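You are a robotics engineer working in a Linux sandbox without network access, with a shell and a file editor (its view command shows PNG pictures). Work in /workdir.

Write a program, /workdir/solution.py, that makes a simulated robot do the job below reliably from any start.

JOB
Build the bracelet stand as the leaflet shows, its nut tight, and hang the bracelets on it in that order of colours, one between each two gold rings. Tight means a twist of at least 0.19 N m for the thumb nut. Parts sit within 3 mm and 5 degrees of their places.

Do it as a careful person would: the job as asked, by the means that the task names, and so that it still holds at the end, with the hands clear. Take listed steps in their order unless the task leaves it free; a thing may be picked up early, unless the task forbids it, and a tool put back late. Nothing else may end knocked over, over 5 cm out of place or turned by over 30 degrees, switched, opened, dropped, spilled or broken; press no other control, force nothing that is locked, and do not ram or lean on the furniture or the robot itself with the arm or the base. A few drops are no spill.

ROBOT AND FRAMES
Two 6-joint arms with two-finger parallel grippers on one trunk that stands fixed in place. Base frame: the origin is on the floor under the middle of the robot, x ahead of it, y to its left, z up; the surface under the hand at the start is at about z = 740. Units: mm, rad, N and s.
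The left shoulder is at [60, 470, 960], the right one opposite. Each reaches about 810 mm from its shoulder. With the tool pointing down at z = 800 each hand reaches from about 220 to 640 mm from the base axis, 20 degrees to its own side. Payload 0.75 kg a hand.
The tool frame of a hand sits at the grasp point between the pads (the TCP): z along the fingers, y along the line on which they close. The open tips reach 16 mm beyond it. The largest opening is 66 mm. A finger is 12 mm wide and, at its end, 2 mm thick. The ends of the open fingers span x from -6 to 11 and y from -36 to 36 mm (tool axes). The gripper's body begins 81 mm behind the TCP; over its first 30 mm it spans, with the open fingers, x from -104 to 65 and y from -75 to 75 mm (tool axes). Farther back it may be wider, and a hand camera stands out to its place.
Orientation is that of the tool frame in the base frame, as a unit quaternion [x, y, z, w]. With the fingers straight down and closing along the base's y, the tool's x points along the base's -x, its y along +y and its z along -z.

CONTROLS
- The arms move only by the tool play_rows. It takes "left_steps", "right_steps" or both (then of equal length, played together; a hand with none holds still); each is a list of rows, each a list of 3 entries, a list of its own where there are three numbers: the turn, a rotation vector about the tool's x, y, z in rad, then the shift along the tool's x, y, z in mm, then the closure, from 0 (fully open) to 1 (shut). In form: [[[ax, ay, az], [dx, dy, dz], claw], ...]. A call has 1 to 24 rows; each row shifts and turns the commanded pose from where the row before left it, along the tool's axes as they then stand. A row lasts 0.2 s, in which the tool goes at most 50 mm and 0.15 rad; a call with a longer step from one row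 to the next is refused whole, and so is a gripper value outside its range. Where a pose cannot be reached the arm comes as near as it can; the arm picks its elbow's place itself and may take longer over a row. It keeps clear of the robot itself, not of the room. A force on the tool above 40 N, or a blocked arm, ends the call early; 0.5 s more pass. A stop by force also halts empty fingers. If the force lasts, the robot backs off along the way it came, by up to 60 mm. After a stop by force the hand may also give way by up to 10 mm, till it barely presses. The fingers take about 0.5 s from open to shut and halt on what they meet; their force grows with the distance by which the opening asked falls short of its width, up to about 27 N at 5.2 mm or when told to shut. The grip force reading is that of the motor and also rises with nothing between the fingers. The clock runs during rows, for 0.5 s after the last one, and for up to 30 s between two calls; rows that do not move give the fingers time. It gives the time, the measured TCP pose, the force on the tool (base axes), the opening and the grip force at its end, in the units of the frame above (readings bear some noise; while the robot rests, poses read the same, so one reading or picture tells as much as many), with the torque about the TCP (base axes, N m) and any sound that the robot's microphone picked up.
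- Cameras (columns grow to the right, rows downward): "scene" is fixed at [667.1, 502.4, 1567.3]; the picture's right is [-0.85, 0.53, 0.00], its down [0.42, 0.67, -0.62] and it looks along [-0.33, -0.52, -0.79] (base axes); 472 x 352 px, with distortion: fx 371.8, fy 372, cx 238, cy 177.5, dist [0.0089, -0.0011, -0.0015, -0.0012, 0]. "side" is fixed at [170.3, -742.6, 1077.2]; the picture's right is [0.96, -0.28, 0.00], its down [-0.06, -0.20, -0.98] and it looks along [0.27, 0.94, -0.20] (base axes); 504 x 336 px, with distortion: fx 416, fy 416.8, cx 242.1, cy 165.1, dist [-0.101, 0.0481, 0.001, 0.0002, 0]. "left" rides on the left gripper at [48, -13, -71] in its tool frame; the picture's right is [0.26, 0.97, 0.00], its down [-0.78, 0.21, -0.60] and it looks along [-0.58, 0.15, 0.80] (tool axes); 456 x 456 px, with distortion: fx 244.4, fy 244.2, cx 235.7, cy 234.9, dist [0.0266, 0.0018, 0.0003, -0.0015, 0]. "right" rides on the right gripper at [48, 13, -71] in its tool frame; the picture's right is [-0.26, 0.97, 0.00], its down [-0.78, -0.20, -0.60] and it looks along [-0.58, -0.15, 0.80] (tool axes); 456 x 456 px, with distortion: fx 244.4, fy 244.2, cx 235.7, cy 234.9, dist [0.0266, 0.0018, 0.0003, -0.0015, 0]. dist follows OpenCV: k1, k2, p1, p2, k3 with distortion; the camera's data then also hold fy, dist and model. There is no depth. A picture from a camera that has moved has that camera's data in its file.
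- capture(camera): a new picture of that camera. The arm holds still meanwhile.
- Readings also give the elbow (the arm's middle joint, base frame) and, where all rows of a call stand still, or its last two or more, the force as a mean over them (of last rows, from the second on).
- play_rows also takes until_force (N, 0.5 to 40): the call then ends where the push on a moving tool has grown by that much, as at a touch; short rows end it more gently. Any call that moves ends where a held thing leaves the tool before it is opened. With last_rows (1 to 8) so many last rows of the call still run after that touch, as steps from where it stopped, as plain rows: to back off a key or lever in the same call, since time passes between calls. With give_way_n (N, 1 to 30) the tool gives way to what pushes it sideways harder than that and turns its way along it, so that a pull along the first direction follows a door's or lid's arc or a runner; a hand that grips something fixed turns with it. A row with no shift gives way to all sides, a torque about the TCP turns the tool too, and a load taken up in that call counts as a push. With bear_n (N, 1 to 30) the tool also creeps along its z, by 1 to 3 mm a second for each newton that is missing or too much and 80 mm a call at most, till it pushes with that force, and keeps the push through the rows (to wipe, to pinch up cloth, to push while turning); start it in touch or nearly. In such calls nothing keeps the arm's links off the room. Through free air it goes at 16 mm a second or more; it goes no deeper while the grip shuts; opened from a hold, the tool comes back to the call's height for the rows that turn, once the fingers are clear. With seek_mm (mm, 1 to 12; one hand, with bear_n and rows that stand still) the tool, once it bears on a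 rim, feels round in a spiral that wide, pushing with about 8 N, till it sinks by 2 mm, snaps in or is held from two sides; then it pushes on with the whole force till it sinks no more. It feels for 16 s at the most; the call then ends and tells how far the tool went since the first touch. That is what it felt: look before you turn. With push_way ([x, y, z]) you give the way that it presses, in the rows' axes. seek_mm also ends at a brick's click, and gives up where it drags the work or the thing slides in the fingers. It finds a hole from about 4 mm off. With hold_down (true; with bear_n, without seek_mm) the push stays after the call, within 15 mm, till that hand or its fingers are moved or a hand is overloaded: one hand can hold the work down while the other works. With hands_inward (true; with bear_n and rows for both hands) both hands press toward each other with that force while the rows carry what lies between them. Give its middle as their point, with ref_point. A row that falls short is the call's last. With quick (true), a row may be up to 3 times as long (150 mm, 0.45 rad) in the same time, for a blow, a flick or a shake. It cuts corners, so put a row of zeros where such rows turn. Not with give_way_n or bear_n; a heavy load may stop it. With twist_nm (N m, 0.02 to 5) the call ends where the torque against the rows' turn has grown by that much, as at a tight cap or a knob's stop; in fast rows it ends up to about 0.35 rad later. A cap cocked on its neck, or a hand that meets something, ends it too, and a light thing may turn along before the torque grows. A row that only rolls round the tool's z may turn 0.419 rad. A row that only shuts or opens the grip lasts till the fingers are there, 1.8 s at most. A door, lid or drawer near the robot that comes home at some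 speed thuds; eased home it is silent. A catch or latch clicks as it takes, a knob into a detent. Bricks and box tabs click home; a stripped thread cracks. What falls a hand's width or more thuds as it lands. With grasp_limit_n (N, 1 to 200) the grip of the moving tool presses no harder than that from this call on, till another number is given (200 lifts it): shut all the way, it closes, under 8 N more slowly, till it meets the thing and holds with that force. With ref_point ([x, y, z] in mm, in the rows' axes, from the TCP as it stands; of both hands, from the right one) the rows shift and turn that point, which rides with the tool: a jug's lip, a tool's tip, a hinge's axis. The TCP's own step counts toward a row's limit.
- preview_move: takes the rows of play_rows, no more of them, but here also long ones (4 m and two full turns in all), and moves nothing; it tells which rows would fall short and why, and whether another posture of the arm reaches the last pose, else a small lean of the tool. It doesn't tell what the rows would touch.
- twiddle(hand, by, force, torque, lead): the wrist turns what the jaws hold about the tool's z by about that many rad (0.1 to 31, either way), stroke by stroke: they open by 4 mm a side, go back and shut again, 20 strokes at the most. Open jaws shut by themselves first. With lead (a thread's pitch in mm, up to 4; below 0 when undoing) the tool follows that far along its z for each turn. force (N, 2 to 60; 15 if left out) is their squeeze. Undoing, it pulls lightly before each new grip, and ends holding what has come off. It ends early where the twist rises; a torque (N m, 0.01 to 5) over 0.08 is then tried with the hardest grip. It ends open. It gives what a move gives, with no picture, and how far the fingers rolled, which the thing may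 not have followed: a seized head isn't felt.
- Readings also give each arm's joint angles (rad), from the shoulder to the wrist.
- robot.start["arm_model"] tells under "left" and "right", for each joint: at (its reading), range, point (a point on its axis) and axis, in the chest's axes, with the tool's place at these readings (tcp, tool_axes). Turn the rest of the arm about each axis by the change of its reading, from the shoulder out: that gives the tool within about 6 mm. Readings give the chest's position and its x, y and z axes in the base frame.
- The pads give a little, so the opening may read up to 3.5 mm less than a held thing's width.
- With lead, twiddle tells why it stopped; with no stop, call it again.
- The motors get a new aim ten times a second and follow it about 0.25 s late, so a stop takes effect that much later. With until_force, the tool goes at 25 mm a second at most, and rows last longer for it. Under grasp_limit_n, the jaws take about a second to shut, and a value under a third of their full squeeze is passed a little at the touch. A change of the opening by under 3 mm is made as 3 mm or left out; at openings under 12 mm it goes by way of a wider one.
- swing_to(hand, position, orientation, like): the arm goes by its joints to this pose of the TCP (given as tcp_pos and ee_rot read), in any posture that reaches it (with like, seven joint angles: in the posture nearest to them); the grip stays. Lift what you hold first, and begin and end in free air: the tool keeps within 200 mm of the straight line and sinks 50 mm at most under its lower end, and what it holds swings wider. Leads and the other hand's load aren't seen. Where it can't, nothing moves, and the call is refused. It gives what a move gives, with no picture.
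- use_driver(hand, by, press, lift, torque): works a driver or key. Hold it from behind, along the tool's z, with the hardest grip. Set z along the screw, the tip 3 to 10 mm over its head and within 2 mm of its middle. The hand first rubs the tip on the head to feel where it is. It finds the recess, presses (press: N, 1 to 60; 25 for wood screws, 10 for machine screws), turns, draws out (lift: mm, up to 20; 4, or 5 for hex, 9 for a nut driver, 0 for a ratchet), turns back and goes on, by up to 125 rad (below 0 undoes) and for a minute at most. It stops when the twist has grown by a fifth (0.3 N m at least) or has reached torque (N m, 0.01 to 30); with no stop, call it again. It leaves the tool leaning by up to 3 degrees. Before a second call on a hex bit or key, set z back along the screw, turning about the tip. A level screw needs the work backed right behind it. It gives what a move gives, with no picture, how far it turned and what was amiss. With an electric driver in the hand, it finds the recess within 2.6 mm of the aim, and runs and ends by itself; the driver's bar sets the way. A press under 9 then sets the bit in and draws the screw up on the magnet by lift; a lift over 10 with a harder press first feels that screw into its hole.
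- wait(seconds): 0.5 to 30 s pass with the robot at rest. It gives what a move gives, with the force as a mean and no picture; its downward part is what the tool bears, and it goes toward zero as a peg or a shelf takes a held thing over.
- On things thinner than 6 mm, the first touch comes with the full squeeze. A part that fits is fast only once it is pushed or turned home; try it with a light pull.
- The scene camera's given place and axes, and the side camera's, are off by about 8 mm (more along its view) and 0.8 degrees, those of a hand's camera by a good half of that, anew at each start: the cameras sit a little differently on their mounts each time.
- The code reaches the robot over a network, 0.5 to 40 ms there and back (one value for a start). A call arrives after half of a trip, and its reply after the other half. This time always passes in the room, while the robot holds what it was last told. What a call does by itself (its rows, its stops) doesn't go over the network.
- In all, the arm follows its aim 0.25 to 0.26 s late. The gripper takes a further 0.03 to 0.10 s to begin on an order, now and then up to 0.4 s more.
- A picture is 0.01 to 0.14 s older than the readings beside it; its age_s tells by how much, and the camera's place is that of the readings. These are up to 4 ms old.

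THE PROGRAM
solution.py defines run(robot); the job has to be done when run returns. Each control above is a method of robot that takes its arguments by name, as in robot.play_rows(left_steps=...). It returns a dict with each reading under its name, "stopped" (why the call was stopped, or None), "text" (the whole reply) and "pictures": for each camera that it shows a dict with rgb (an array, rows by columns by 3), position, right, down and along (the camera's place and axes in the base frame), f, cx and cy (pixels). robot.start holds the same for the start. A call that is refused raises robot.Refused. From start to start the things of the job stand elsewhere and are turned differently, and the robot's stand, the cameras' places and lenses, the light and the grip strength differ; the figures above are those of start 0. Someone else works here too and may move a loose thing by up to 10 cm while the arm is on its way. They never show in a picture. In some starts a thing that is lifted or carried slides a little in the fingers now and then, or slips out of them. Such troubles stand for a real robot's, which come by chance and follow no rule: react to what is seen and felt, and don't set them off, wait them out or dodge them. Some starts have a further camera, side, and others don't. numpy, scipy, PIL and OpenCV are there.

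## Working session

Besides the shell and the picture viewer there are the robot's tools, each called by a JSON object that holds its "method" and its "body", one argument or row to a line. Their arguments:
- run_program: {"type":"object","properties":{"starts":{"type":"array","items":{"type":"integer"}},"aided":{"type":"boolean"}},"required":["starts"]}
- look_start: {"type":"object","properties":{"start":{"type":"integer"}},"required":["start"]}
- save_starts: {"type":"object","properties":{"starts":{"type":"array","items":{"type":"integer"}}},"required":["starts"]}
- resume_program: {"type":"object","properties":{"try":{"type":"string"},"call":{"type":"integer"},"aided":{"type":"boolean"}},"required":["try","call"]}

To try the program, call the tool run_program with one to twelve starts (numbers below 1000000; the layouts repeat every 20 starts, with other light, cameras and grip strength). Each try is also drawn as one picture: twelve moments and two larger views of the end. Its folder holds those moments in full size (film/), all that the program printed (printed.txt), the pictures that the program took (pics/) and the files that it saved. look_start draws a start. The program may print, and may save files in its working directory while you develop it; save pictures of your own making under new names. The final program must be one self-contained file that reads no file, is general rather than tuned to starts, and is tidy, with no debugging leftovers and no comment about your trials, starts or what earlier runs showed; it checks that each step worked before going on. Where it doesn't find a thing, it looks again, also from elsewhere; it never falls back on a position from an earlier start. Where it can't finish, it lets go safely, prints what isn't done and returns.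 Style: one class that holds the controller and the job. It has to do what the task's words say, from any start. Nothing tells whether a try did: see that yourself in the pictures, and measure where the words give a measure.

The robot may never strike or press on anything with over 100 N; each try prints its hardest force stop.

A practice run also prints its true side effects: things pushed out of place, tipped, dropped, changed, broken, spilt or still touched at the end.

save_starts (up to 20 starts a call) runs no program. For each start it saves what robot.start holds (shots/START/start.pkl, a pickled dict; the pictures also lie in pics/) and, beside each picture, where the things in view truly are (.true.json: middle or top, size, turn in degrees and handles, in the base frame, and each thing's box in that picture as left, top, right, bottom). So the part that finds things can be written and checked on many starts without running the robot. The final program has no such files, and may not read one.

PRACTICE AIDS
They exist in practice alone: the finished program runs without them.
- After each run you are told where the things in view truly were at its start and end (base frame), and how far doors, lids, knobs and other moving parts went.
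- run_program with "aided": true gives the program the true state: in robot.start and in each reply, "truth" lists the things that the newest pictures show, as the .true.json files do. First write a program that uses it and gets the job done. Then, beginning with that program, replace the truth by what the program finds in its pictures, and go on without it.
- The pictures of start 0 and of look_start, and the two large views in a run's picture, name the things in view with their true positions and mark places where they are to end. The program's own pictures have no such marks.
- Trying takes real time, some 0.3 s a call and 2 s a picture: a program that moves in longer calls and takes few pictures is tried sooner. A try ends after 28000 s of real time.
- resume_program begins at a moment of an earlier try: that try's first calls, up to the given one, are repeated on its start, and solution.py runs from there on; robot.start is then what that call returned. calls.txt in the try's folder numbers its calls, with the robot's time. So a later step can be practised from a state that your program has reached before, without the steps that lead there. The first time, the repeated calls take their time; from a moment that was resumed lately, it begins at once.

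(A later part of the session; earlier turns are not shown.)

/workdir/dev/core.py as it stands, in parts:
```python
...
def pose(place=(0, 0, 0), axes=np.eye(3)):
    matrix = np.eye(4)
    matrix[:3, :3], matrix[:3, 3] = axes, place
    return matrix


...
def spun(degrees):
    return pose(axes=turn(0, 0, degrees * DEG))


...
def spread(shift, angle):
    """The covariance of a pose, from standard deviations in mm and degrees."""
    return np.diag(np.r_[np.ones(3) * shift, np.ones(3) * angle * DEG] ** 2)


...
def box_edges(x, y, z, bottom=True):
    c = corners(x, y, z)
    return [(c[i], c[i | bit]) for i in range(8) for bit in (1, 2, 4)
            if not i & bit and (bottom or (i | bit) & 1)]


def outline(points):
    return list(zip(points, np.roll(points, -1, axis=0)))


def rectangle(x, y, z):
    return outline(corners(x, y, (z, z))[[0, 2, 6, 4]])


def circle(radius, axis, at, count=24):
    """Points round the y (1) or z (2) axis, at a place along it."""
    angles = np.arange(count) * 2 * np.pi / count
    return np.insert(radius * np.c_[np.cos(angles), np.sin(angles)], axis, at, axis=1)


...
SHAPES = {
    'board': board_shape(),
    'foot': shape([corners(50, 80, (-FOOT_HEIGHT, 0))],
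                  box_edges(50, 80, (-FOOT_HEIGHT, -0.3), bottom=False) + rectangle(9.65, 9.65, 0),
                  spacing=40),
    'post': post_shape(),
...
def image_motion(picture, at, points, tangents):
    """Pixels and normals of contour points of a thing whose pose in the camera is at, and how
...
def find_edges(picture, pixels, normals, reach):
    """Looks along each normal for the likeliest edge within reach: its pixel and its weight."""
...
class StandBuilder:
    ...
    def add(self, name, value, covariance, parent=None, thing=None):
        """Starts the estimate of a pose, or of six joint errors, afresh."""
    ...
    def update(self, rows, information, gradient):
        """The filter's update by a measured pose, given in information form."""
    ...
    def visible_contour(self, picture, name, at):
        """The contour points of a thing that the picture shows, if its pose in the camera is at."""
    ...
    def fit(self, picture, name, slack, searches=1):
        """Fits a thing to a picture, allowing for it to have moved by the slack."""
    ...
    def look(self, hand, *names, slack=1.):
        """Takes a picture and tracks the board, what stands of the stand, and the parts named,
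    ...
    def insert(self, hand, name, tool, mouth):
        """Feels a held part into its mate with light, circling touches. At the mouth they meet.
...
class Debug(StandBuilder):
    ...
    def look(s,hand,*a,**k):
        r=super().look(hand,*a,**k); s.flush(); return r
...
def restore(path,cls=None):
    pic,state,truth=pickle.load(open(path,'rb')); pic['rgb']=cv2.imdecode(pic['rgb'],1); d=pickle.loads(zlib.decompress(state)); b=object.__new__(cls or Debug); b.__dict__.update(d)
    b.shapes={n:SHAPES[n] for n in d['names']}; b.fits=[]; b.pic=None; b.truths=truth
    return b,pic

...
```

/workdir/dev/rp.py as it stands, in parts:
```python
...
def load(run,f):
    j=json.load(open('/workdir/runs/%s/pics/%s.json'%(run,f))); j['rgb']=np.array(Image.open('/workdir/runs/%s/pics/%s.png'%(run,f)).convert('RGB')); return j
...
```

```bash
cd /workdir && sed -n 175,225p src/b_pictures.py; cat > /tmp/t.py <<'E'
import sys; sys.path.insert(0,'/workdir/dev')
from core import *
T=[]
for n,(x,y,z,yaw) in ((43,(-164.06,-2.72,-4,-117)),(53,(-109.2,205,8,24.3)),(70,(-109.2,205,8,24.3))):
    b,pic=restore('/workdir/runs/065_start216/p%03d.pkl'%n); b.capture=lambda c:pic; b.flush=lambda:0
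    b.look('left'); b.add('sleeve',pose((x,y,z))@spun(yaw),spread((3,3,.3),(.3,.3,7)),'board',SHAPES['sleeve'])
    f=b.fit(pic,'sleeve',0); print(f.share,f.count,f.points)
    P,t,l=b.visible_contour(pic,'sleeve',f.pose); px,nr,_=image_motion(pic,f.pose,P,t); e,w=find_edges(pic,px,nr,2.5)
    c=px.mean(0).round().astype(int)-50; im=cv2.resize(pic['rgb'][c[1]:c[1]+100,c[0]:c[0]+100],None,fx=5,fy=5,interpolation=cv2.INTER_CUBIC)
    for p,q,ww in zip(px,e,w):
        cv2.circle(im,np.rint((p-c)*5+2).astype(int),1,(0,255,0),-1)
        if ww>.3: cv2.circle(im,np.rint((q-c)*5+2).astype(int),1,(255,0,0),-1)
    T.append(im)
cv2.imwrite('/workdir/v/a.png',np.hstack(T)[...,::-1])
E
cd v && python /tmp/t.py
```

```text
    close = (abs(((pixels[i] - pixels[j]) * normals[i]).sum(1)) < 2) \
        & (abs((normals[i] * normals[j]).sum(1)) > 0.9)
    own = (line[i] == line[j]) | (norm(points[i] - points[j], axis=1) < 2.5)
    same, total = (1 + np.bincount(np.r_[i[some], j[some]], minlength=len(pixels))
                   for some in (close & own, close))
    return same / total


def fine_fit(picture, at, prior, covariance, points, tangents, line):
    """Fits a pose to the edges near its contour.

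    Gives the pose, the information and the gradient about the prior, and how many points fitted."""
    stiffness = np.linalg.inv(covariance)
    crowd = np.bincount(line)[line]
    for reach, tolerance in ((3, 1.5), (2.5, 0.9), (2, 0.6), (2, 0.6)):
        pixels, normals, jacobian = image_motion(picture, at, points, tangents)
        found, weights = find_edges(picture, pixels, normals, reach)
        counts = distinctness(pixels, normals, points, line)
        for _ in range(3):
            pixels, normals, jacobian = image_motion(picture, at, points, tangents)
            rows = np.einsum('nc,nck->nk', normals, jacobian)
            bias = 0.2 ** 2 + (0.12 * norm(rows[:, :3], axis=1)) ** 2
            errors = ((found - pixels) * normals).sum(1)
            agrees = counts * weights / (1 + errors ** 2 / (tolerance ** 2 + bias)) ** 1.5
            weighted = rows.T * agrees * counts / (0.3 ** 2 + bias * (1 + crowd / 2))
            information, offset = weighted @ rows, between(prior, at)
            gradient = weighted @ errors + information @ offset
            at = at @ motion(np.linalg.solve(information + stiffness,
                                             weighted @ errors - stiffness @ offset))
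    return SimpleNamespace(pose=at, information=information, gradient=gradient,
                           lasting=lasting_doubt(at, points), strain=offset @ stiffness @ offset,
                           share=agrees.sum() / counts.sum(), count=agrees.sum(),
                           points=counts.sum())


def lasting_doubt(at, points):
    """The covariance of what a fit gets wrong however many points it has: above all the distance
    of a thing, which it takes from its size, and the tilt of a small one."""
    centre, size = points.mean(0), norm(points.std(0))
    sight, lever = centre - inverse(at)[:3, 3], adjoint(pose(centre))
    along, tilt = np.outer(unit(sight), unit(sight)), min(3.2 / size, 0.3) ** 2
    doubt = spread(0.12, 0.1)
    doubt[:3, :3] += along * (0.025 * norm(sight)) ** 2
    doubt[3:, 3:] += (np.eye(3) - 0.93 * along) * tilt ** 2
    return lever @ doubt @ lever.T


def aspects(picture, thing, ways, count=48):
    """Some points and tangents of the contour that a shape shows toward each of the ways."""
    solids, found = gather([(thing, np.eye(4), -0.35)]), []
    for eye in thing.middle + 260 * ways:
0.3900487414777573 33.15414302560937 85.0
0.4148074993085188 28.621717452287797 69.0
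0.4078262585160532 27.732185579091617 68.0
```

View /workdir/v/a.png

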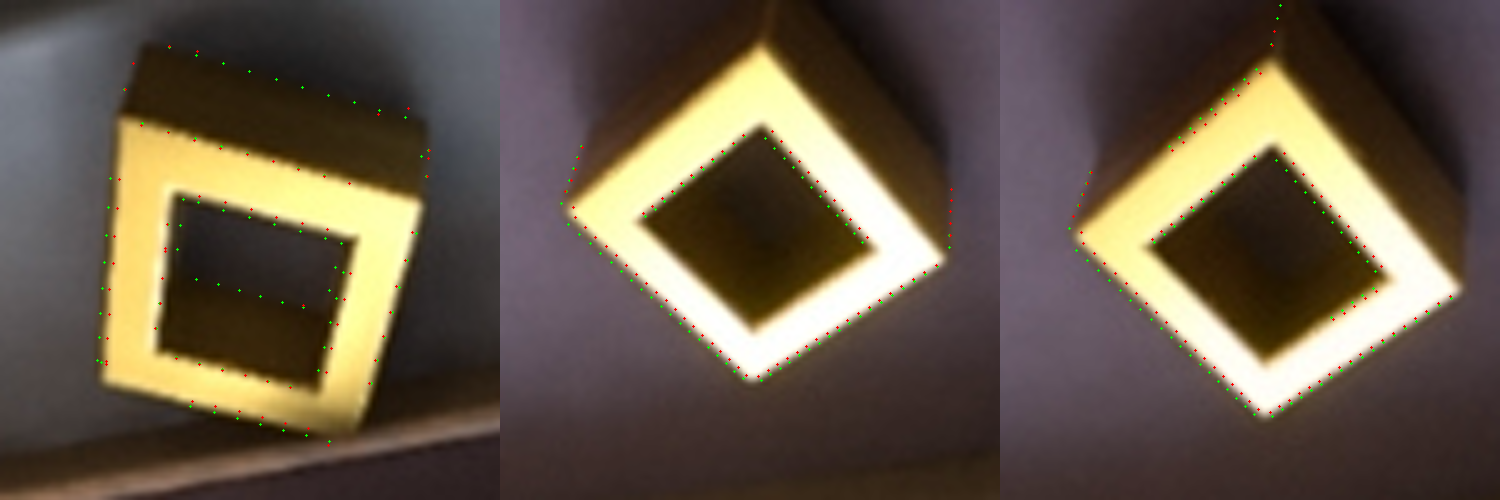

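```bash
cd /workdir && cat > dev/bev.py <<'E'
from core import *
import re,glob,sys,copy
name=sys.argv[1]; L=[]
for f in sorted(glob.glob('/workdir/runs/065*/log.txt')):
    hits=[int(m[1]) for m in re.finditer(r'pic (\d+) .* %s:0\.\d+/(\d\d+)'%name,open(f).read())][:14]
    L+=[(os.path.dirname(f),n) for n in hits[::2]]
def sleeve(a,z,h): return box_edges(a,a,z)+rectangle(h,h,z)+rectangle(h,h,-z)
if name=='sleeve': V={k:dict(edges=np.reshape(sleeve(*k),(-1,2,3))) for k in ((16,8,9.6),(15.8,7.8,9.6),(15.8,7.8,9.8),(15.8,8,9.8),(15.6,7.8,9.8),(15.8,7.6,9.8),(15.8,7.8,10))}
else:
    def nut(r,top,mid,r2,h):
        rims=((r,top,16),(r,mid,16),(r2,-8,12),(h,8,8),(h,-8,8))
        return dict(edges=np.reshape([e for r_,z,c in rims for e in outline(circle(r_,2,z,c))],(-1,2,3)),rods=[(np.array((0,0,mid)),np.array((0,0,top)),r+.1),(np.array((0,0,-8)),np.array((0,0,mid)),r2)])
    V={k:nut(*k) for k in ((13.2,8,-3,8.5,3),(13,8,-3,8.5,3),(13.4,8,-3,8.5,3),(13.2,7.6,-3,8.5,3),(13.2,8,-2.5,8.5,3),(13.2,8,-3.5,8.5,3),(13.2,8,-3,8,3),(13.2,8,-3,9,3),(13.2,8,-3,8.5,3.4),(13.2,8,-3,8.5,3.8))}
R=[]
for d,n in L:
    b,pic=restore('%s/p%03d.pkl'%(d,n)); b.capture=lambda c:pic; b.flush=lambda:0
    try: b.look(pic['camera'].split()[0],name,slack=2)
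    except RuntimeError: continue
    row=[]
    for k,v in V.items():
        t=copy.copy(SHAPES[name]); t.__dict__.update(v); b.shapes[name]=t
        f=b.fit(pic,name,spread(.7,1),searches=0); row.append(f.share if f else 0)
    R.append(row)
R=np.array(R); print(len(R))
for k,c in zip(V,R.T): print(k,'%.3f'%c.mean(),np.percentile(c,[2,10,25]).round(3).tolist())
E
cd v && (python ../dev/bev.py sleeve > /tmp/s.txt & python ../dev/bev.py nut; wait; cat /tmp/s.txt)
```

```text
84
(13.2, 8, -3, 8.5, 3) 0.596 [0.28, 0.508, 0.557]
(13, 8, -3, 8.5, 3) 0.577 [0.275, 0.5, 0.535]
(13.4, 8, -3, 8.5, 3) 0.615 [0.284, 0.525, 0.574]
(13.2, 7.6, -3, 8.5, 3) 0.559 [0.222, 0.445, 0.521]
(13.2, 8, -2.5, 8.5, 3) 0.568 [0.264, 0.458, 0.499]
(13.2, 8, -3.5, 8.5, 3) 0.592 [0.305, 0.525, 0.547]
(13.2, 8, -3, 8, 3) 0.608 [0.279, 0.53, 0.571]
(13.2, 8, -3, 9, 3) 0.568 [0.255, 0.476, 0.52]
(13.2, 8, -3, 8.5, 3.4) 0.594 [0.284, 0.502, 0.55]
(13.2, 8, -3, 8.5, 3.8) 0.593 [0.292, 0.504, 0.553]
84
(16, 8, 9.6) 0.669 [0.396, 0.551, 0.615]
(15.8, 7.8, 9.6) 0.688 [0.453, 0.582, 0.635]
(15.8, 7.8, 9.8) 0.680 [0.441, 0.573, 0.629]
(15.8, 8, 9.8) 0.651 [0.435, 0.543, 0.599]
(15.6, 7.8, 9.8) 0.696 [0.487, 0.576, 0.619]
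(15.8, 7.6, 9.8) 0.692 [0.319, 0.585, 0.634]
(15.8, 7.8, 10) 0.677 [0.475, 0.579, 0.623]
```

```bash
cd /workdir && python - <<'E'
import re
s=open('dev/bev.py').read()
s=re.sub(r"for k in \(\(16,8,9\.6\).*\)\}","for k in ((16,8,9.6),(15.6,7.8,9.6),(15.7,7.7,9.6),(15.5,7.7,9.6),(15.6,7.6,9.6),(15.6,7.7,9.4),(15.4,7.7,9.7),(15.7,7.7,9.7))}",s)
s=re.sub(r"for k in \(\(13\.2,8,-3,8\.5,3\).*\)\}","for k in ((13.2,8,-3,8.5,3),(13.4,8,-3,8.2,3),(13.6,8,-3,8.2,3),(13.4,8,-3.3,8.2,3),(13.4,8.3,-3,8.2,3),(13.6,8.2,-3.2,8.2,3),(13.8,8,-3.2,8.3,3),(13.5,8,-3.2,7.9,3),(13.5,8,-3.2,8.2,2.7))}",s)
open('dev/bev.py','w').write(s)
E
cd v && (python ../dev/bev.py sleeve > /tmp/s.txt & python ../dev/bev.py nut; wait; cat /tmp/s.txt); python - <<'E'
import json,glob
f=sorted(glob.glob('/workdir/shots/*/pics/*scene*.true.json')+glob.glob('/workdir/shots/*/*scene*.true.json'))[0]
d=json.load(open(f))
for o in (d if isinstance(d,list) else d.get('things',d.get('objects',[]))):
    if 'nut' in o['name'] or 'sleeve' in o['name']: print(o)
E
```

```text
84
(13.2, 8, -3, 8.5, 3) 0.596 [0.28, 0.508, 0.557]
(13.4, 8, -3, 8.2, 3) 0.613 [0.273, 0.535, 0.581]
(13.6, 8, -3, 8.2, 3) 0.623 [0.278, 0.552, 0.598]
(13.4, 8, -3.3, 8.2, 3) 0.604 [0.307, 0.536, 0.57]
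(13.4, 8.3, -3, 8.2, 3) 0.629 [0.311, 0.528, 0.569]
(13.6, 8.2, -3.2, 8.2, 3) 0.623 [0.332, 0.554, 0.589]
(13.8, 8, -3.2, 8.3, 3) 0.608 [0.291, 0.529, 0.581]
(13.5, 8, -3.2, 7.9, 3) 0.607 [0.282, 0.546, 0.583]
(13.5, 8, -3.2, 8.2, 2.7) 0.611 [0.296, 0.559, 0.579]
84
(16, 8, 9.6) 0.669 [0.396, 0.551, 0.615]
(15.6, 7.8, 9.6) 0.701 [0.499, 0.585, 0.634]
(15.7, 7.7, 9.6) 0.685 [0.468, 0.571, 0.638]
(15.5, 7.7, 9.6) 0.706 [0.512, 0.561, 0.625]
(15.6, 7.6, 9.6) 0.695 [0.0, 0.0, 0.662]
(15.6, 7.7, 9.4) 0.702 [0.507, 0.598, 0.634]
(15.4, 7.7, 9.7) 0.705 [0.448, 0.558, 0.625]
(15.7, 7.7, 9.7) 0.679 [0.47, 0.564, 0.635]
{'name': 'square sleeve', 'centre': [461.0, 324.0, 760.0], 'size': [32.0, 32.0, 16.0], 'yaw': 131.0, 'tilt': 0, 'foot_top_z': [752.0, 768.0], 'box': [266, 307, 285, 328]}
{'name': 'thumb nut', 'centre': [535.0, 260.0, 760.0], 'size': [27.0, 26.0, 16.0], 'yaw': 90.0, 'tilt': 0, 'foot_top_z': [752.0, 768.0], 'box': [224, 303, 237, 317]}
```

```bash
cd /workdir && rm -rf runs/065*/pics runs/065*/p[0-9]*.pkl; du -sh runs; wc -l src/*; cat dev/ed.py; cat dev/bev.py
```

```text
1.2G	runs
   531 src/a_geometry.py
   295 src/b_pictures.py
   570 src/c_core.py
   256 src/d_find.py
   231 src/e_hands.py
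   388 src/f_job.py
  2271 total
A='/workdir/src/a_geometry.py'; B='/workdir/src/b_pictures.py'; C='/workdir/src/c_core.py'; D='/workdir/src/d_find.py'; H='/workdir/src/e_hands.py'; J='/workdir/src/f_job.py'
def sub(path, old, new):
    s=open(path).read(); assert s.count(old)==1,(path,old[:60],s.count(old)); open(path,'w').write(s.replace(old,new))
def cut(path, first, after, new):
    s=open(path).read(); assert s.count(first)==1,(first,s.count(first)); a=s.index(first); b=s.index(after,a+1) if after else len(s); open(path,'w').write(s[:a]+new+s[b:])
from core import *
import re,glob,sys,copy
name=sys.argv[1]; L=[]
for f in sorted(glob.glob('/workdir/runs/065*/log.txt')):
    hits=[int(m[1]) for m in re.finditer(r'pic (\d+) .* %s:0\.\d+/(\d\d+)'%name,open(f).read())][:14]
    L+=[(os.path.dirname(f),n) for n in hits[::2]]
def sleeve(a,z,h): return box_edges(a,a,z)+rectangle(h,h,z)+rectangle(h,h,-z)
if name=='sleeve': V={k:dict(edges=np.reshape(sleeve(*k),(-1,2,3))) for k in ((16,8,9.6),(15.6,7.8,9.6),(15.7,7.7,9.6),(15.5,7.7,9.6),(15.6,7.6,9.6),(15.6,7.7,9.4),(15.4,7.7,9.7),(15.7,7.7,9.7))}
else:
    def nut(r,top,mid,r2,h):
        rims=((r,top,16),(r,mid,16),(r2,-8,12),(h,8,8),(h,-8,8))
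        return dict(edges=np.reshape([e for r_,z,c in rims for e in outline(circle(r_,2,z,c))],(-1,2,3)),rods=[(np.array((0,0,mid)),np.array((0,0,top)),r+.1),(np.array((0,0,-8)),np.array((0,0,mid)),r2)])
    V={k:nut(*k) for k in ((13.2,8,-3,8.5,3),(13.4,8,-3,8.2,3),(13.6,8,-3,8.2,3),(13.4,8,-3.3,8.2,3),(13.4,8.3,-3,8.2,3),(13.6,8.2,-3.2,8.2,3),(13.8,8,-3.2,8.3,3),(13.5,8,-3.2,7.9,3),(13.5,8,-3.2,8.2,2.7))}
R=[]
for d,n in L:
    b,pic=restore('%s/p%03d.pkl'%(d,n)); b.capture=lambda c:pic; b.flush=lambda:0
    try: b.look(pic['camera'].split()[0],name,slack=2)
    except RuntimeError: continue
    row=[]
    for k,v in V.items():
        t=copy.copy(SHAPES[name]); t.__dict__.update(v); b.shapes[name]=t
        f=b.fit(pic,name,spread(.7,1),searches=0); row.append(f.share if f else 0)
    R.append(row)
R=np.array(R); print(len(R))
for k,c in zip(V,R.T): print(k,'%.3f'%c.mean(),np.percentile(c,[2,10,25]).round(3).tolist())
```

```bash
cd /workdir && cat src/a_geometry.py
```

```text
"""Builds the bracelet stand and hangs the bracelets on it.

The arms are soft and their readings are off, so all fine work goes by sight: models of the parts
are fitted to the edges in the hand cameras' pictures, and a Kalman filter turns these fits into the
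poses of the parts and of the hands. While one hand joins two parts, the other watches from aside.

Units are mm, rad, N and s. Yaws, pitches, headings and dips are in degrees.
"""
from contextlib import suppress
from functools import partial
from itertools import product
from operator import itemgetter
from types import SimpleNamespace

import cv2
import numpy as np
from numpy.linalg import norm
from scipy.linalg import block_diag
from scipy.ndimage import gaussian_filter1d
from scipy.optimize import linear_sum_assignment
from scipy.sparse.csgraph import dijkstra
from scipy.spatial import ConvexHull, KDTree
from scipy.spatial.transform import Rotation

# ---------------------------------------------------------------- poses (4 x 4 matrices)

UP = np.array([0., 0., 1.])
DEG = np.pi / 180


def pose(place=(0, 0, 0), axes=np.eye(3)):
    matrix = np.eye(4)
    matrix[:3, :3], matrix[:3, 3] = axes, place
    return matrix


def cross_matrix(v):
    return np.array([[0, -v[2], v[1]], [v[2], 0, -v[0]], [-v[1], v[0], 0]])


def turn(*vector):
    """The rotation matrix of a rotation vector."""
    angle = norm(vector) + 1e-12
    k = cross_matrix(vector) / angle
    return np.eye(3) + np.sin(angle) * k + (1 - np.cos(angle)) * k @ k


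def inverse(a):
    return pose(-a[:3, :3].T @ a[:3, 3], a[:3, :3].T)


def motion(vector):
    """The pose of a six-vector: a shift and a rotation vector."""
    return pose(vector[:3], turn(*vector[3:]))


def between(a, b):
    """The six-vector that leads from pose a to pose b, in the axes of a."""
    step = inverse(a) @ b
    return np.r_[step[:3, 3], Rotation.from_matrix(step[:3, :3]).as_rotvec()]


def apply(a, points):
    return np.asarray(points, float) @ a[:3, :3].T + a[:3, 3]


def adjoint(a):
    """Takes six-vectors from the axes of a pose to those in which it is given."""
    axes = a[:3, :3]
    return np.block([[axes, cross_matrix(a[:3, 3]) @ axes], [np.zeros((3, 3)), axes]])


def raised(a, height):
    return pose(UP * height) @ a


def behind(tool, distance):
    """A tool pose drawn back along its fingers."""
    return tool @ pose(-UP * distance)


def spun(degrees):
    return pose(axes=turn(0, 0, degrees * DEG))


def yaw_of(a, axis=0):
    """The heading of an axis of a pose, in degrees."""
    return np.arctan2(a[1, axis], a[0, axis]) / DEG


def unit(v):
    return v / (norm(v, axis=-1, keepdims=True) + 1e-12)


def tool_axes(yaw, pitch, roll=0):
    """Fingers leaning from straight down by pitch, toward yaw, then rolled. In degrees."""
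    return (turn(0, 0, yaw * DEG) @ turn(0, -pitch * DEG, 0) @ np.diag([-1., 1., -1.])
            @ turn(0, 0, roll * DEG))


def spread(shift, angle):
    """The covariance of a pose, from standard deviations in mm and degrees."""
    return np.diag(np.r_[np.ones(3) * shift, np.ones(3) * angle * DEG] ** 2)


# ---------------------------------------------------------------- the arms

HANDS = ('left', 'right')
SIDE = {'left': 1, 'right': -1}
OTHER = {'left': 'right', 'right': 'left'}
SHOULDER = {hand: np.array([60., 470. * SIDE[hand], 960.]) for hand in HANDS}
JOINT_SIGNS = {'left': np.array([-1, 1, 1, -1, 1, -1]), 'right': np.ones(6)}
JOINT_LOW = np.array([-3.0, -1.78, 0.06, -3.0, 0.12, -3.0])
JOINT_HIGH = np.array([3.0, 1.21, 3.05, 3.0, 2.17, 3.0])
UPPER_ARM = np.array([60., 0., 300.])
FOREARM = 300.
WRIST_TO_TCP = 199.8
WIDEST = 66.
PINCH = np.array([4., 0., 15.])  # where the fingertips meet, in the tool's axes


def chain(hand, q):
    """The tool's pose at the joint angles q, each joint's axis, and a point on each axis."""
    waist = turn(0, 0, q[0])
    upper, lower = waist @ turn(0, q[1], 0), waist @ turn(0, q[1] + q[2], 0)
    rolled = lower @ turn(0, 0, q[3])
    tool = rolled @ turn(0, q[4], 0) @ turn(0, 0, q[5])
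    elbow = SHOULDER[hand] + upper @ UPPER_ARM
    wrist = elbow + lower[:, 2] * FOREARM
    axes = np.array([UP, waist[:, 1], waist[:, 1], lower[:, 2], rolled[:, 1], tool[:, 2]])
    points = np.array([SHOULDER[hand], SHOULDER[hand], elbow, wrist, wrist, wrist])
    return pose(wrist + tool[:, 2] * WRIST_TO_TCP, tool), axes, points


def screws(hand, q):
    """The twist in the base frame that each joint gives, as columns."""
    _, axes, points = chain(hand, q)
    return np.c_[np.cross(points, axes), axes].T


def stretch(hand, tool):
    """How far the wrist is from the shoulder."""
    return norm(apply(tool, [0, 0, -WRIST_TO_TCP]) - SHOULDER[hand])


def joint_angles(hand, tool):
    """The joint angles for a tool pose, or None. The wrist always bends the same way, because the
    arm cannot be led through the posture in which it is straight."""
    wrist = apply(tool, [0, 0, -WRIST_TO_TCP]) - SHOULDER[hand]
    span, upper = norm(wrist), norm(UPPER_ARM)
    if not 150 < span < 603:
        return None
    waist, lean = np.arctan2(wrist[1], wrist[0]), np.arccos(wrist[2] / span)
    shoulder = (lean - np.arccos((upper ** 2 + span ** 2 - FOREARM ** 2) / (2 * upper * span))
                - np.arctan2(UPPER_ARM[0], UPPER_ARM[2]))
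    forearm = lean + np.arccos((FOREARM ** 2 + span ** 2 - upper ** 2) / (2 * FOREARM * span))
    rest = (turn(0, 0, waist) @ turn(0, forearm, 0)).T @ tool[:3, :3]
    q = np.array([waist, shoulder, forearm - shoulder, np.arctan2(rest[1, 2], rest[0, 2]),
                  np.arccos(np.clip(rest[2, 2], -1, 1)), np.arctan2(rest[2, 1], -rest[2, 0])])
    return q if np.all((JOINT_LOW < q) & (q < JOINT_HIGH)) else None


def spare_angle(q):
    """How far the joints keep from their limits."""
    return np.minimum(q - JOINT_LOW, JOINT_HIGH - q).min()


def reaching(hand, tool):
    """Joint angles that bring the fingertips to their place in a tool pose. Where the arm is a
    little too short for it, the tool leans."""
    for _ in range(3):
        wrist = -PINCH - WRIST_TO_TCP * UP
        lever = np.cross(wrist, unit(apply(inverse(tool), SHOULDER[hand]) - PINCH - wrist))
        angle = np.clip((stretch(hand, tool) - 602) / (norm(lever) + 1), 0, 3 * DEG)
        tool = tool @ pose(PINCH, turn(*unit(lever) * angle)) @ pose(-PINCH)
    q = joint_angles(hand, tool)
    if q is None:
        raise RuntimeError('a place is out of reach')
    return q


def weight_torques(hand, q):
    """About what the arm's own weight asks of each joint (N m)."""
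    tool, axes, points = chain(hand, q)
    shoulder, elbow, wrist = points[1:4]
    links = ((0.8, 0.3 * shoulder + 0.7 * elbow, 2), (0.75, 0.45 * elbow + 0.55 * wrist, 3),
             (0.95, apply(tool, [-12, 0, -125]), 6))
    torques = np.zeros(6)
    for mass, centre, joints in links:
        lever = centre - points[:joints]
        torques[:joints] += 9.81e-3 * mass * (lever[:, 0] * axes[:joints, 1]
                                              - lever[:, 1] * axes[:joints, 0])
    return torques


# ---------------------------------------------------------------- shapes

PLANES = 14
BEAD_RADIUS, RING_RADIUS, BEADS = 4.8, 32.7, 20


def corners(x, y, z):
    """The corners of a box. Each extent is a pair of limits or a half width."""
    return np.array(list(product(*[e if np.ndim(e) else (-e, e) for e in (x, y, z)])), float)


def box_edges(x, y, z, bottom=True):
    c = corners(x, y, z)
    return [(c[i], c[i | bit]) for i in range(8) for bit in (1, 2, 4)
            if not i & bit and (bottom or (i | bit) & 1)]


def outline(points):
    return list(zip(points, np.roll(points, -1, axis=0)))


def rectangle(x, y, z):
    return outline(corners(x, y, (z, z))[[0, 2, 6, 4]])


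def circle(radius, axis, at, count=24):
    """Points round the y (1) or z (2) axis, at a place along it."""
    angles = np.arange(count) * 2 * np.pi / count
    return np.insert(radius * np.c_[np.cos(angles), np.sin(angles)], axis, at, axis=1)


def drum(radius, axis, start, end):
    """The corners of a prism that stands for a cylinder."""
    return np.vstack([circle(radius, axis, start, 12), circle(radius, axis, end, 12)])


def around(centre, half):
    return centre - half, centre + half


def skin(points, spacing):
    """Points on the surface of the convex hull of points."""
    found = [points]
    for triangle in points[ConvexHull(points).simplices]:
        n = int(norm(triangle - np.roll(triangle, 1, axis=0), axis=1).max() / spacing) + 1
        found.append(np.array([(i, j, n - i - j) for i in range(n + 1)
                               for j in range(n + 1 - i)]) @ triangle / n)
    found = np.vstack(found)
    return found[np.unique(np.round(found / spacing), axis=0, return_index=True)[1].tolist()
                 + list(range(len(points)))]


def shape(solids=(), edges=(), rods=(), beads=(), spacing=6):
    """A rigid thing: convex solids and beads that hide and collide, and what a camera sees of it.

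    Edges are pairs of points; rods (two points and a radius) and beads show their outlines."""
    beads = np.reshape(beads, (-1, 3))
    planes = np.tile([0, 0, 0, -1e6], (len(solids) + len(beads), PLANES, 1))
    centres = [(points.min(0) + points.max(0)) / 2 for points in solids]
    for k, points in enumerate(solids):
        faces = np.unique(ConvexHull(points).equations.round(4), axis=0)
        planes[k, :len(faces)] = faces
    radii = [norm(points - centre, axis=1).max() for points, centre in zip(solids, centres)]
    points = [skin(points, spacing) for points in solids]
    points += [beads + BEAD_RADIUS * way for way in np.r_[np.eye(3), -np.eye(3)]]
    points = np.vstack(points)
    return SimpleNamespace(planes=planes, centres=np.array(centres + list(beads)),
                           radii=np.array(radii + [BEAD_RADIUS] * len(beads)),
                           size=norm(np.ptp(points, axis=0)),
                           middle=(points.min(0) + points.max(0)) / 2,
                           points=points, edges=np.reshape(edges, (-1, 2, 3)),
                           rods=[(np.array(a), np.array(b), r) for a, b, r in rods], beads=beads)


def lookalikes(thing):
    """The turns about a shape's middle that leave its bounding box as it is."""
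    extent = np.ptp(thing.points, axis=0)
    return [pose(thing.middle, axes) @ pose(-thing.middle)
            for axes in Rotation.create_group('O').as_matrix()
            if np.allclose(abs(axes) @ extent, extent, atol=1)]


# ---------------------------------------------------------------- the kit

# The board's origin is on its mat, the foot's at the mouth of its hole, the post's at its lower
# end, and that of every other part in its middle. Foot, post and bar come in the board's holders,
# and the bracelets in the slots of its racks, where each stands on two of its beads.
TABLE = -12.
FOOT_HEIGHT, HOLE_DEPTH = 26., 20.
SHAFT_TOP, TENON_TOP, STUD_TOP = 135., 173., 185.
GOLD_RINGS = (23., 55., 87., 119.)
NUT_SEAT, HANGING = 28., -8.
RACK_X, RACK_TOP, RING_HEIGHT = -8., 28., 40.
SLOTS = [pose((RACK_X, y, RING_HEIGHT), turn(0, np.pi / BEADS, 0))
         for y in (145, 195, 245, -145, -195, -245)]
ON_BOARD = {'foot': (60, 0, FOOT_HEIGHT), 'post': (103, -210, 2), 'bar': (-105, 0, 28)}


def board_edge(x, y):
    """How far a place lies beyond the board's edge."""
    return np.maximum(abs(x) - 140, abs(y) - 290)


def resting_poses(x, y, half, yaws):
    """How a small square part may lie near a place, each way with its covariance: flat on the
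    board, flat on the table, or leaning from the board's edge down to the table."""
    flat, leaning = spread((3, 5, 0.3), (0.3, 0.3, 7)), spread((1.5, 5, 0.7), (3, 3, 7))
    beyond = board_edge(x, y)
    outward = np.array([np.sign(x), 0, 0] if beyond == abs(x) - 140 else [0, np.sign(y), 0])
    edge = pose((x, y, 0) - beyond * outward, np.c_[outward, np.cross(UP, outward), UP])
    for yaw in yaws:
        reach = half * (abs(np.cos(yaw * DEG)) + abs(np.sin(yaw * DEG)))
        ways = [(-out, 8, 0) for out in range(3, 300, 9)]
        ways += [(reach + out, 8 + TABLE, 0) for out in range(3, 300, 9)]
        ways += [(-TABLE / np.tan(tilt) - reach * np.cos(tilt) + 8 * np.sin(tilt),
                  TABLE + reach * np.sin(tilt) + 8 * np.cos(tilt), tilt)
                 for tilt in np.array([19, 25, 32, 40]) * DEG]
        for out, z, tilt in ways:
            if abs(out - beyond) < 12:
                axes, doubt = adjoint(spun(-yaw)), leaning if tilt else flat
                yield edge @ pose((out, 0, z), turn(0, tilt, 0)) @ spun(yaw), axes @ doubt @ axes.T


def board_shape():
    blocks = [(around(RACK_X, 47), around(195 * s, 70), (0, RACK_TOP)) for s in (1, -1)]
    blocks += [(around(103, 25), around(-210, 25), (0, 22))]
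    blocks += [(around(-105 + 24.5 * a, 3.5), around(71 * b, 6), (0, 30))
               for a, b in product((1, -1), repeat=2)]
    edges = rectangle(138, 287.5, 0)
    edges += [edge for block in blocks for edge in box_edges(*block, bottom=False)]
    edges += [edge for slot in SLOTS
              for edge in rectangle(around(RACK_X, 39.3), around(slot[1, 3], 5.9), RACK_TOP)]
    blocks += [(around(-105, 20), around(y, 8), (0, 7)) for y in (-71, 0, 71)]
    return shape([corners(*block) for block in blocks + [(140, 290, (TABLE, 0))]], edges,
                 spacing=40)


def bar_shape():
    bands = [s * y + side for s, y, side in product((1, -1), GOLD_RINGS[1:], (1.4, -1.4))]
    edges = box_edges(20, 17, 20) + rectangle(6.65, 6.65, 20) + rectangle(6.65, 6.65, -20)
    edges += [edge for y in bands for edge in outline(circle(20.4, 1, y, 20))]
    return shape([corners(20, 17, 20), drum(20, 1, 17, 128), drum(20, 1, -128, -17)], edges,
                 [((0, 26 * s, 0), (0, 116 * s, 0), 20) for s in (1, -1)], spacing=8)


def sleeve_shape():
    walls = [(16, (9.6, 16), 8), (16, (-16, -9.6), 8), ((9.6, 16), 16, 8), ((-16, -9.6), 16, 8)]
    return shape([corners(*wall) for wall in walls],
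                 box_edges(16, 16, 8) + rectangle(9.6, 9.6, 8) + rectangle(9.6, 9.6, -8))


def post_shape():
    shaft, tenon = (9, 9, (0, SHAFT_TOP)), (6, 6, (SHAFT_TOP, TENON_TOP))
    edges = box_edges(*shaft) + box_edges(*tenon, bottom=False)
    edges += outline(circle(2.8, 2, STUD_TOP, 6))
    return shape([corners(*shaft), corners(*tenon), drum(3, 2, TENON_TOP, STUD_TOP)], edges,
                 [((0, 0, TENON_TOP), (0, 0, STUD_TOP), 3)])


def nut_shape():
    rims = ((13.2, 8, 16), (13.2, -3, 16), (8.5, -8, 12), (3, 8, 8), (3, -8, 8))
    return shape([drum(13.2, 2, -3, 8), drum(8.5, 2, -8, -3)],
                 [edge for r, z, count in rims for edge in outline(circle(r, 2, z, count))],
                 [((0, 0, -3), (0, 0, 8), 13.3), ((0, 0, -8), (0, 0, -3), 8.5)])


SHAPES = {
    'board': board_shape(),
    'foot': shape([corners(50, 80, (-FOOT_HEIGHT, 0))],
                  box_edges(50, 80, (-FOOT_HEIGHT, -0.3), bottom=False) + rectangle(9.65, 9.65, 0),
                  spacing=40),
    'post': post_shape(),
    'sleeve': sleeve_shape(),
    'bar': bar_shape(),
    'nut': nut_shape(),
}

GOLDEN = ('sleeve', 'nut')

# The leaflet's order, as each bracelet's place along the bar (to the left of the post).
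BAYS = {'green': -39., 'yellow': 39., 'blue': -71., 'orange': 71., 'purple': -103., 'red': 103.}
HUES = {'green': 135, 'yellow': 50, 'blue': 225, 'orange': 25, 'purple': 270, 'red': 0}
SHAPES.update(dict.fromkeys(BAYS, shape(beads=circle(RING_RADIUS, 1, 0, BEADS))))


# ---------------------------------------------------------------- holds and courses

def pinching(place, *angles):
    """The tool pose whose fingertips meet at a place; the angles are those of tool_axes."""
    axes = tool_axes(*angles)
    return pose(place - axes @ PINCH, axes)


def hold(width, opening, cost, depth, *pinch):
    """A way to hold a part: the tool's pose in its axes, with the tips a depth beyond the pinch."""
    return SimpleNamespace(tool=pinching(*pinch) @ pose((0, 0, depth)),
                           width=width, opening=opening, cost=cost)


def spins(count):
    return [spun(360 * k / count) for k in range(count)]


def either_way_up(turns):
    return turns + [turned @ pose(axes=turn(0, np.pi, 0)) for turned in turns]


# The turns that leave each part as it is.
SYMMETRIES = {'post': spins(4), 'sleeve': either_way_up(spins(4)), 'bar': either_way_up(spins(2)),
              'nut': spins(24)}
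SYMMETRIES.update(dict.fromkeys(BAYS, [pose(axes=turn(0, 2 * np.pi * k / BEADS, 0)) @ spin
                                       for k in range(BEADS) for spin in spins(2)]))

# The holds that cost most are for parts that have fallen over.
HOLDS = {
    'post': [hold(25, 45, cost, 3, (0, 0, z), 45, pitch)
             for cost, z, pitch in ((0, 62, 62), (2, 62, 52), (2, 62, 72), (5, 75, 47))]
    + [hold(18, opening, 3 + (z - 62) / 10 + abs(pitch - 68) / 6 + (40 - opening) / 4, 3,
            (0, 0, z), 0, pitch)
       for z in (62, 85, 115) for pitch in (62, 75, 90, 115, 45) for opening in (40, 27)],
    'sleeve': [hold(32, opening, abs(pitch - 52) / 8 + (52 - opening) / 4, 1, (0, 0, z), 0, pitch)
               for pitch in (52, 60, 44, 72, 84, 25, 0)
               for opening, z in ((52, 1), (42, 1), (40, 4))]
    + [hold(45, opening, 4 + abs(pitch - 52) / 8 + (62 - opening) / 4, 4, (0, 0, z), 45, pitch)
       for pitch in (52, 60, 72, 84, 38) for opening, z in ((62, 2), (54, 4))]
    + [hold(6.4, 17, 2, 0, (0, 12.8 * side, 3), 0, pitch) for pitch in (0, 15) for side in (1, -1)],
    'bar': [hold(40, 62 - (pitch - 32) / 2, (pitch - 32) / 4, 6, (0, 39 * side, 0), 0, pitch, roll)
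            for pitch in (32, 40, 46) for side in (1, -1) for roll in (90, -90)],
    'nut': [hold(26, opening, abs(pitch - 48) / 8 + (44 - opening) / 4, 3, (0, 0, z), 0, pitch)
            for opening, z in ((44, 3), (36, 3), (33, 5.5))
            for pitch in (48, 56, 38, 70, 84, 29, 20, 0)]
    + [hold(26, 36, 8, 1, (0, 0, 2), 0, pitch) for pitch in (130, 150, 180)],
}
HOLDS.update(dict.fromkeys(BAYS, [hold(9.6, 30, 0, 4, (-RING_RADIUS, 0, 0), 0, 90)] + [
    hold(9.6, 24, 12, depth, (-RING_RADIUS, 0, 0), yaw, pitch)
    for yaw in (60, 90, 115) for pitch, depth in ((90, 2), (60, 0.5), (120, 0.5))]))


def heights(*levels):
    return [pose((0, 0, z)) for z in levels]


# What each part goes onto, and the poses in that thing's axes through which it gets there.
ONTO = {'post': 'foot', 'sleeve': 'post', 'bar': 'post', 'nut': 'bar', **dict.fromkeys(BAYS, 'bar')}
COURSES = {'post': heights(25, 0, -HOLE_DEPTH),
           'sleeve': heights(STUD_TOP + 30, STUD_TOP + 10, STUD_TOP - 15, SHAFT_TOP + 8,
                             110, 70, 40, HOLE_DEPTH + 8),
           'bar': heights(STUD_TOP + 45, STUD_TOP + 25, TENON_TOP + 20, 175, 162, SHAFT_TOP + 20),
           'nut': heights(65, 50, 38) + [pose((0, 0, 33)) @ spun(-yaw) for yaw in (0, 35, 70)]}
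COURSES.update({name: [pose((0, y * np.sign(bay), 0)) for y in (170, 145, 116, abs(bay))]
                + [pose((0, bay, HANGING))] for name, bay in BAYS.items()})

# How far beyond the mouth of its mate a part has to be seen to count as being on it.
ENTERED = {**dict.fromkeys(COURSES, 2), 'post': 4, 'sleeve': 4, 'bar': 4}

# For the parts that are pushed on: the pose of the course at which the two meet, what the free hand
# has to see of that, and its line of sight (its widest heading, its dip and its length).
MOUTHS = {'post': (1, corners(10, 10, (0.5, 40)), 60, 30, 140),
          'sleeve': (3, corners(16, 16, (115, 165)), 80, 10, 140),
          'bar': (2, corners(20, 17, (150, 215)), 20, 0, 150),
          'nut': (2, corners(13, 13, (22, 55)), 70, 5, 120)}


# ---------------------------------------------------------------- keeping clear

def finger_shape(sign):
    """A finger with its pad at y = 0. It lies on the side of y that the sign tells. The last four
    points belong to the window in its inner face."""
    points = np.array([(9, -0.1, 16), (9, 1.6, 16), (-1, -0.1, 16), (-1, 1.6, 16),
                       (19.1, 5.2, -35), (19.1, 24, -35), (-19.2, 4.9, -35), (-19.2, 24, -35),
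                       (22, 7.5, -62), (22, 30, -52), (-27, 6.5, -55), (-27, 30, -55),
                       (2.3, 1.9, -4), (-8.9, 4.9, -35), (3, 1.9, -4), (9.3, 4.9, -35)])
    points[:, 1] *= sign
    knuckle = drum(9.5, 1, 5 * sign, 28 * sign) + (21, 0, -51.5)
    carriage = corners(21, sorted((6 * sign, 29 * sign)), (-81, -55))
    edges = points[[[0, 2], [1, 5], [2, 6], [12, 13], [14, 15]]]
    return shape([points[:8], points[4:12], knuckle, carriage], edges, spacing=4)


def palm_shape(side):
    blocks = [(22, 75, (-111, -81)), ((-66, -20), 18, (-130, -81)), ((-112, -62), 23, (-135, -95)),
              (32, 32, (-225, -111)), ((20, 66), sorted((-2 * side, -27 * side)), (-92, -66))]
    return shape([corners(*block) for block in blocks], spacing=10)


FINGERS = {sign: finger_shape(sign) for sign in (1, -1)}
PALMS = {hand: palm_shape(SIDE[hand]) for hand in HANDS}
LINK = shape([drum(30, 2, 0, FOREARM)], spacing=25)

# What else there is to keep clear of. In the board's axes: the table, the wall and the neighbouring
# job, then the row of leaflets from its front on. In the base frame: the robot's own beam and mast.
SURROUNDINGS = shape([corners((-195, 600), (-1500, 620), (TABLE - 60, TABLE)),
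                      corners(900, (620, 700), (-300, 900)),
                      corners((-195, 600), (-1500, -520), (TABLE, 120))], spacing=900)
LEAFLETS = shape([np.vstack([corners((0, 205), (-1500, 310), (TABLE, TABLE)),
                             corners((55, 205), (-1500, 310), (260, 260))])], spacing=900)
TRUNK = shape([corners((-300, 170), 640, (700, 836)), corners((-200, 40), 60, (836, 1700))],
              spacing=900)


def gather(placed):
    """Joins the solids of several (shape, pose, margin) in the base frame."""
    planes = np.concatenate([thing.planes @ inverse(at) - (0, 0, 0, margin)
                             for thing, at, margin in placed])
    centres = np.concatenate([apply(at, thing.centres) for thing, at, _ in placed])
    radii = np.concatenate([thing.radii + margin for thing, _, margin in placed])
    return planes, centres, radii


def hidden(eye, points, solids):
    """Which points cannot be seen from the eye."""
    planes, centres, radii = solids
    rays, to_centres = points - eye, centres - eye
    lengths = norm(rays, axis=1)
    along = np.clip(unit(rays) @ to_centres.T, 0, lengths[:, None] - 0.3)
    miss = (to_centres ** 2).sum(1) - 2 * along * (unit(rays) @ to_centres.T) + along ** 2
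    ray, solid = np.nonzero(miss < radii ** 2)
    rate = np.einsum('nkc,nc->nk', planes[solid, :, :3], rays[ray]) + 1e-12
    crossing = -(planes[solid] @ np.r_[eye, 1]) / rate
    enters = np.where(rate < 0, crossing, 0).max(1, initial=0)
    leaves = np.where(rate > 0, crossing, 1).min(1, initial=1)
    return np.isin(np.arange(len(points)), ray[enters < leaves])


def gap(points, solids, limit=40.):
    """The least distance from the points to the solids, up to the limit."""
    planes, centres, radii = solids
    near = norm(np.clip(centres, points.min(0), points.max(0)) - centres, axis=1) < radii + limit
    planes, centres, radii = planes[near], centres[near], radii[near]
    squares = (points ** 2).sum(1)[:, None] - 2 * points @ centres.T + (centres ** 2).sum(1)
    point, solid = np.nonzero(squares < (radii + limit) ** 2)
    flat = np.einsum('nkc,nc->nk', planes[solid, :, :3], points[point]) + planes[solid, :, 3]
    ball = np.sqrt(abs(squares[point, solid])) - radii[solid]
    return np.maximum(flat.max(1), ball).min(initial=limit)
```

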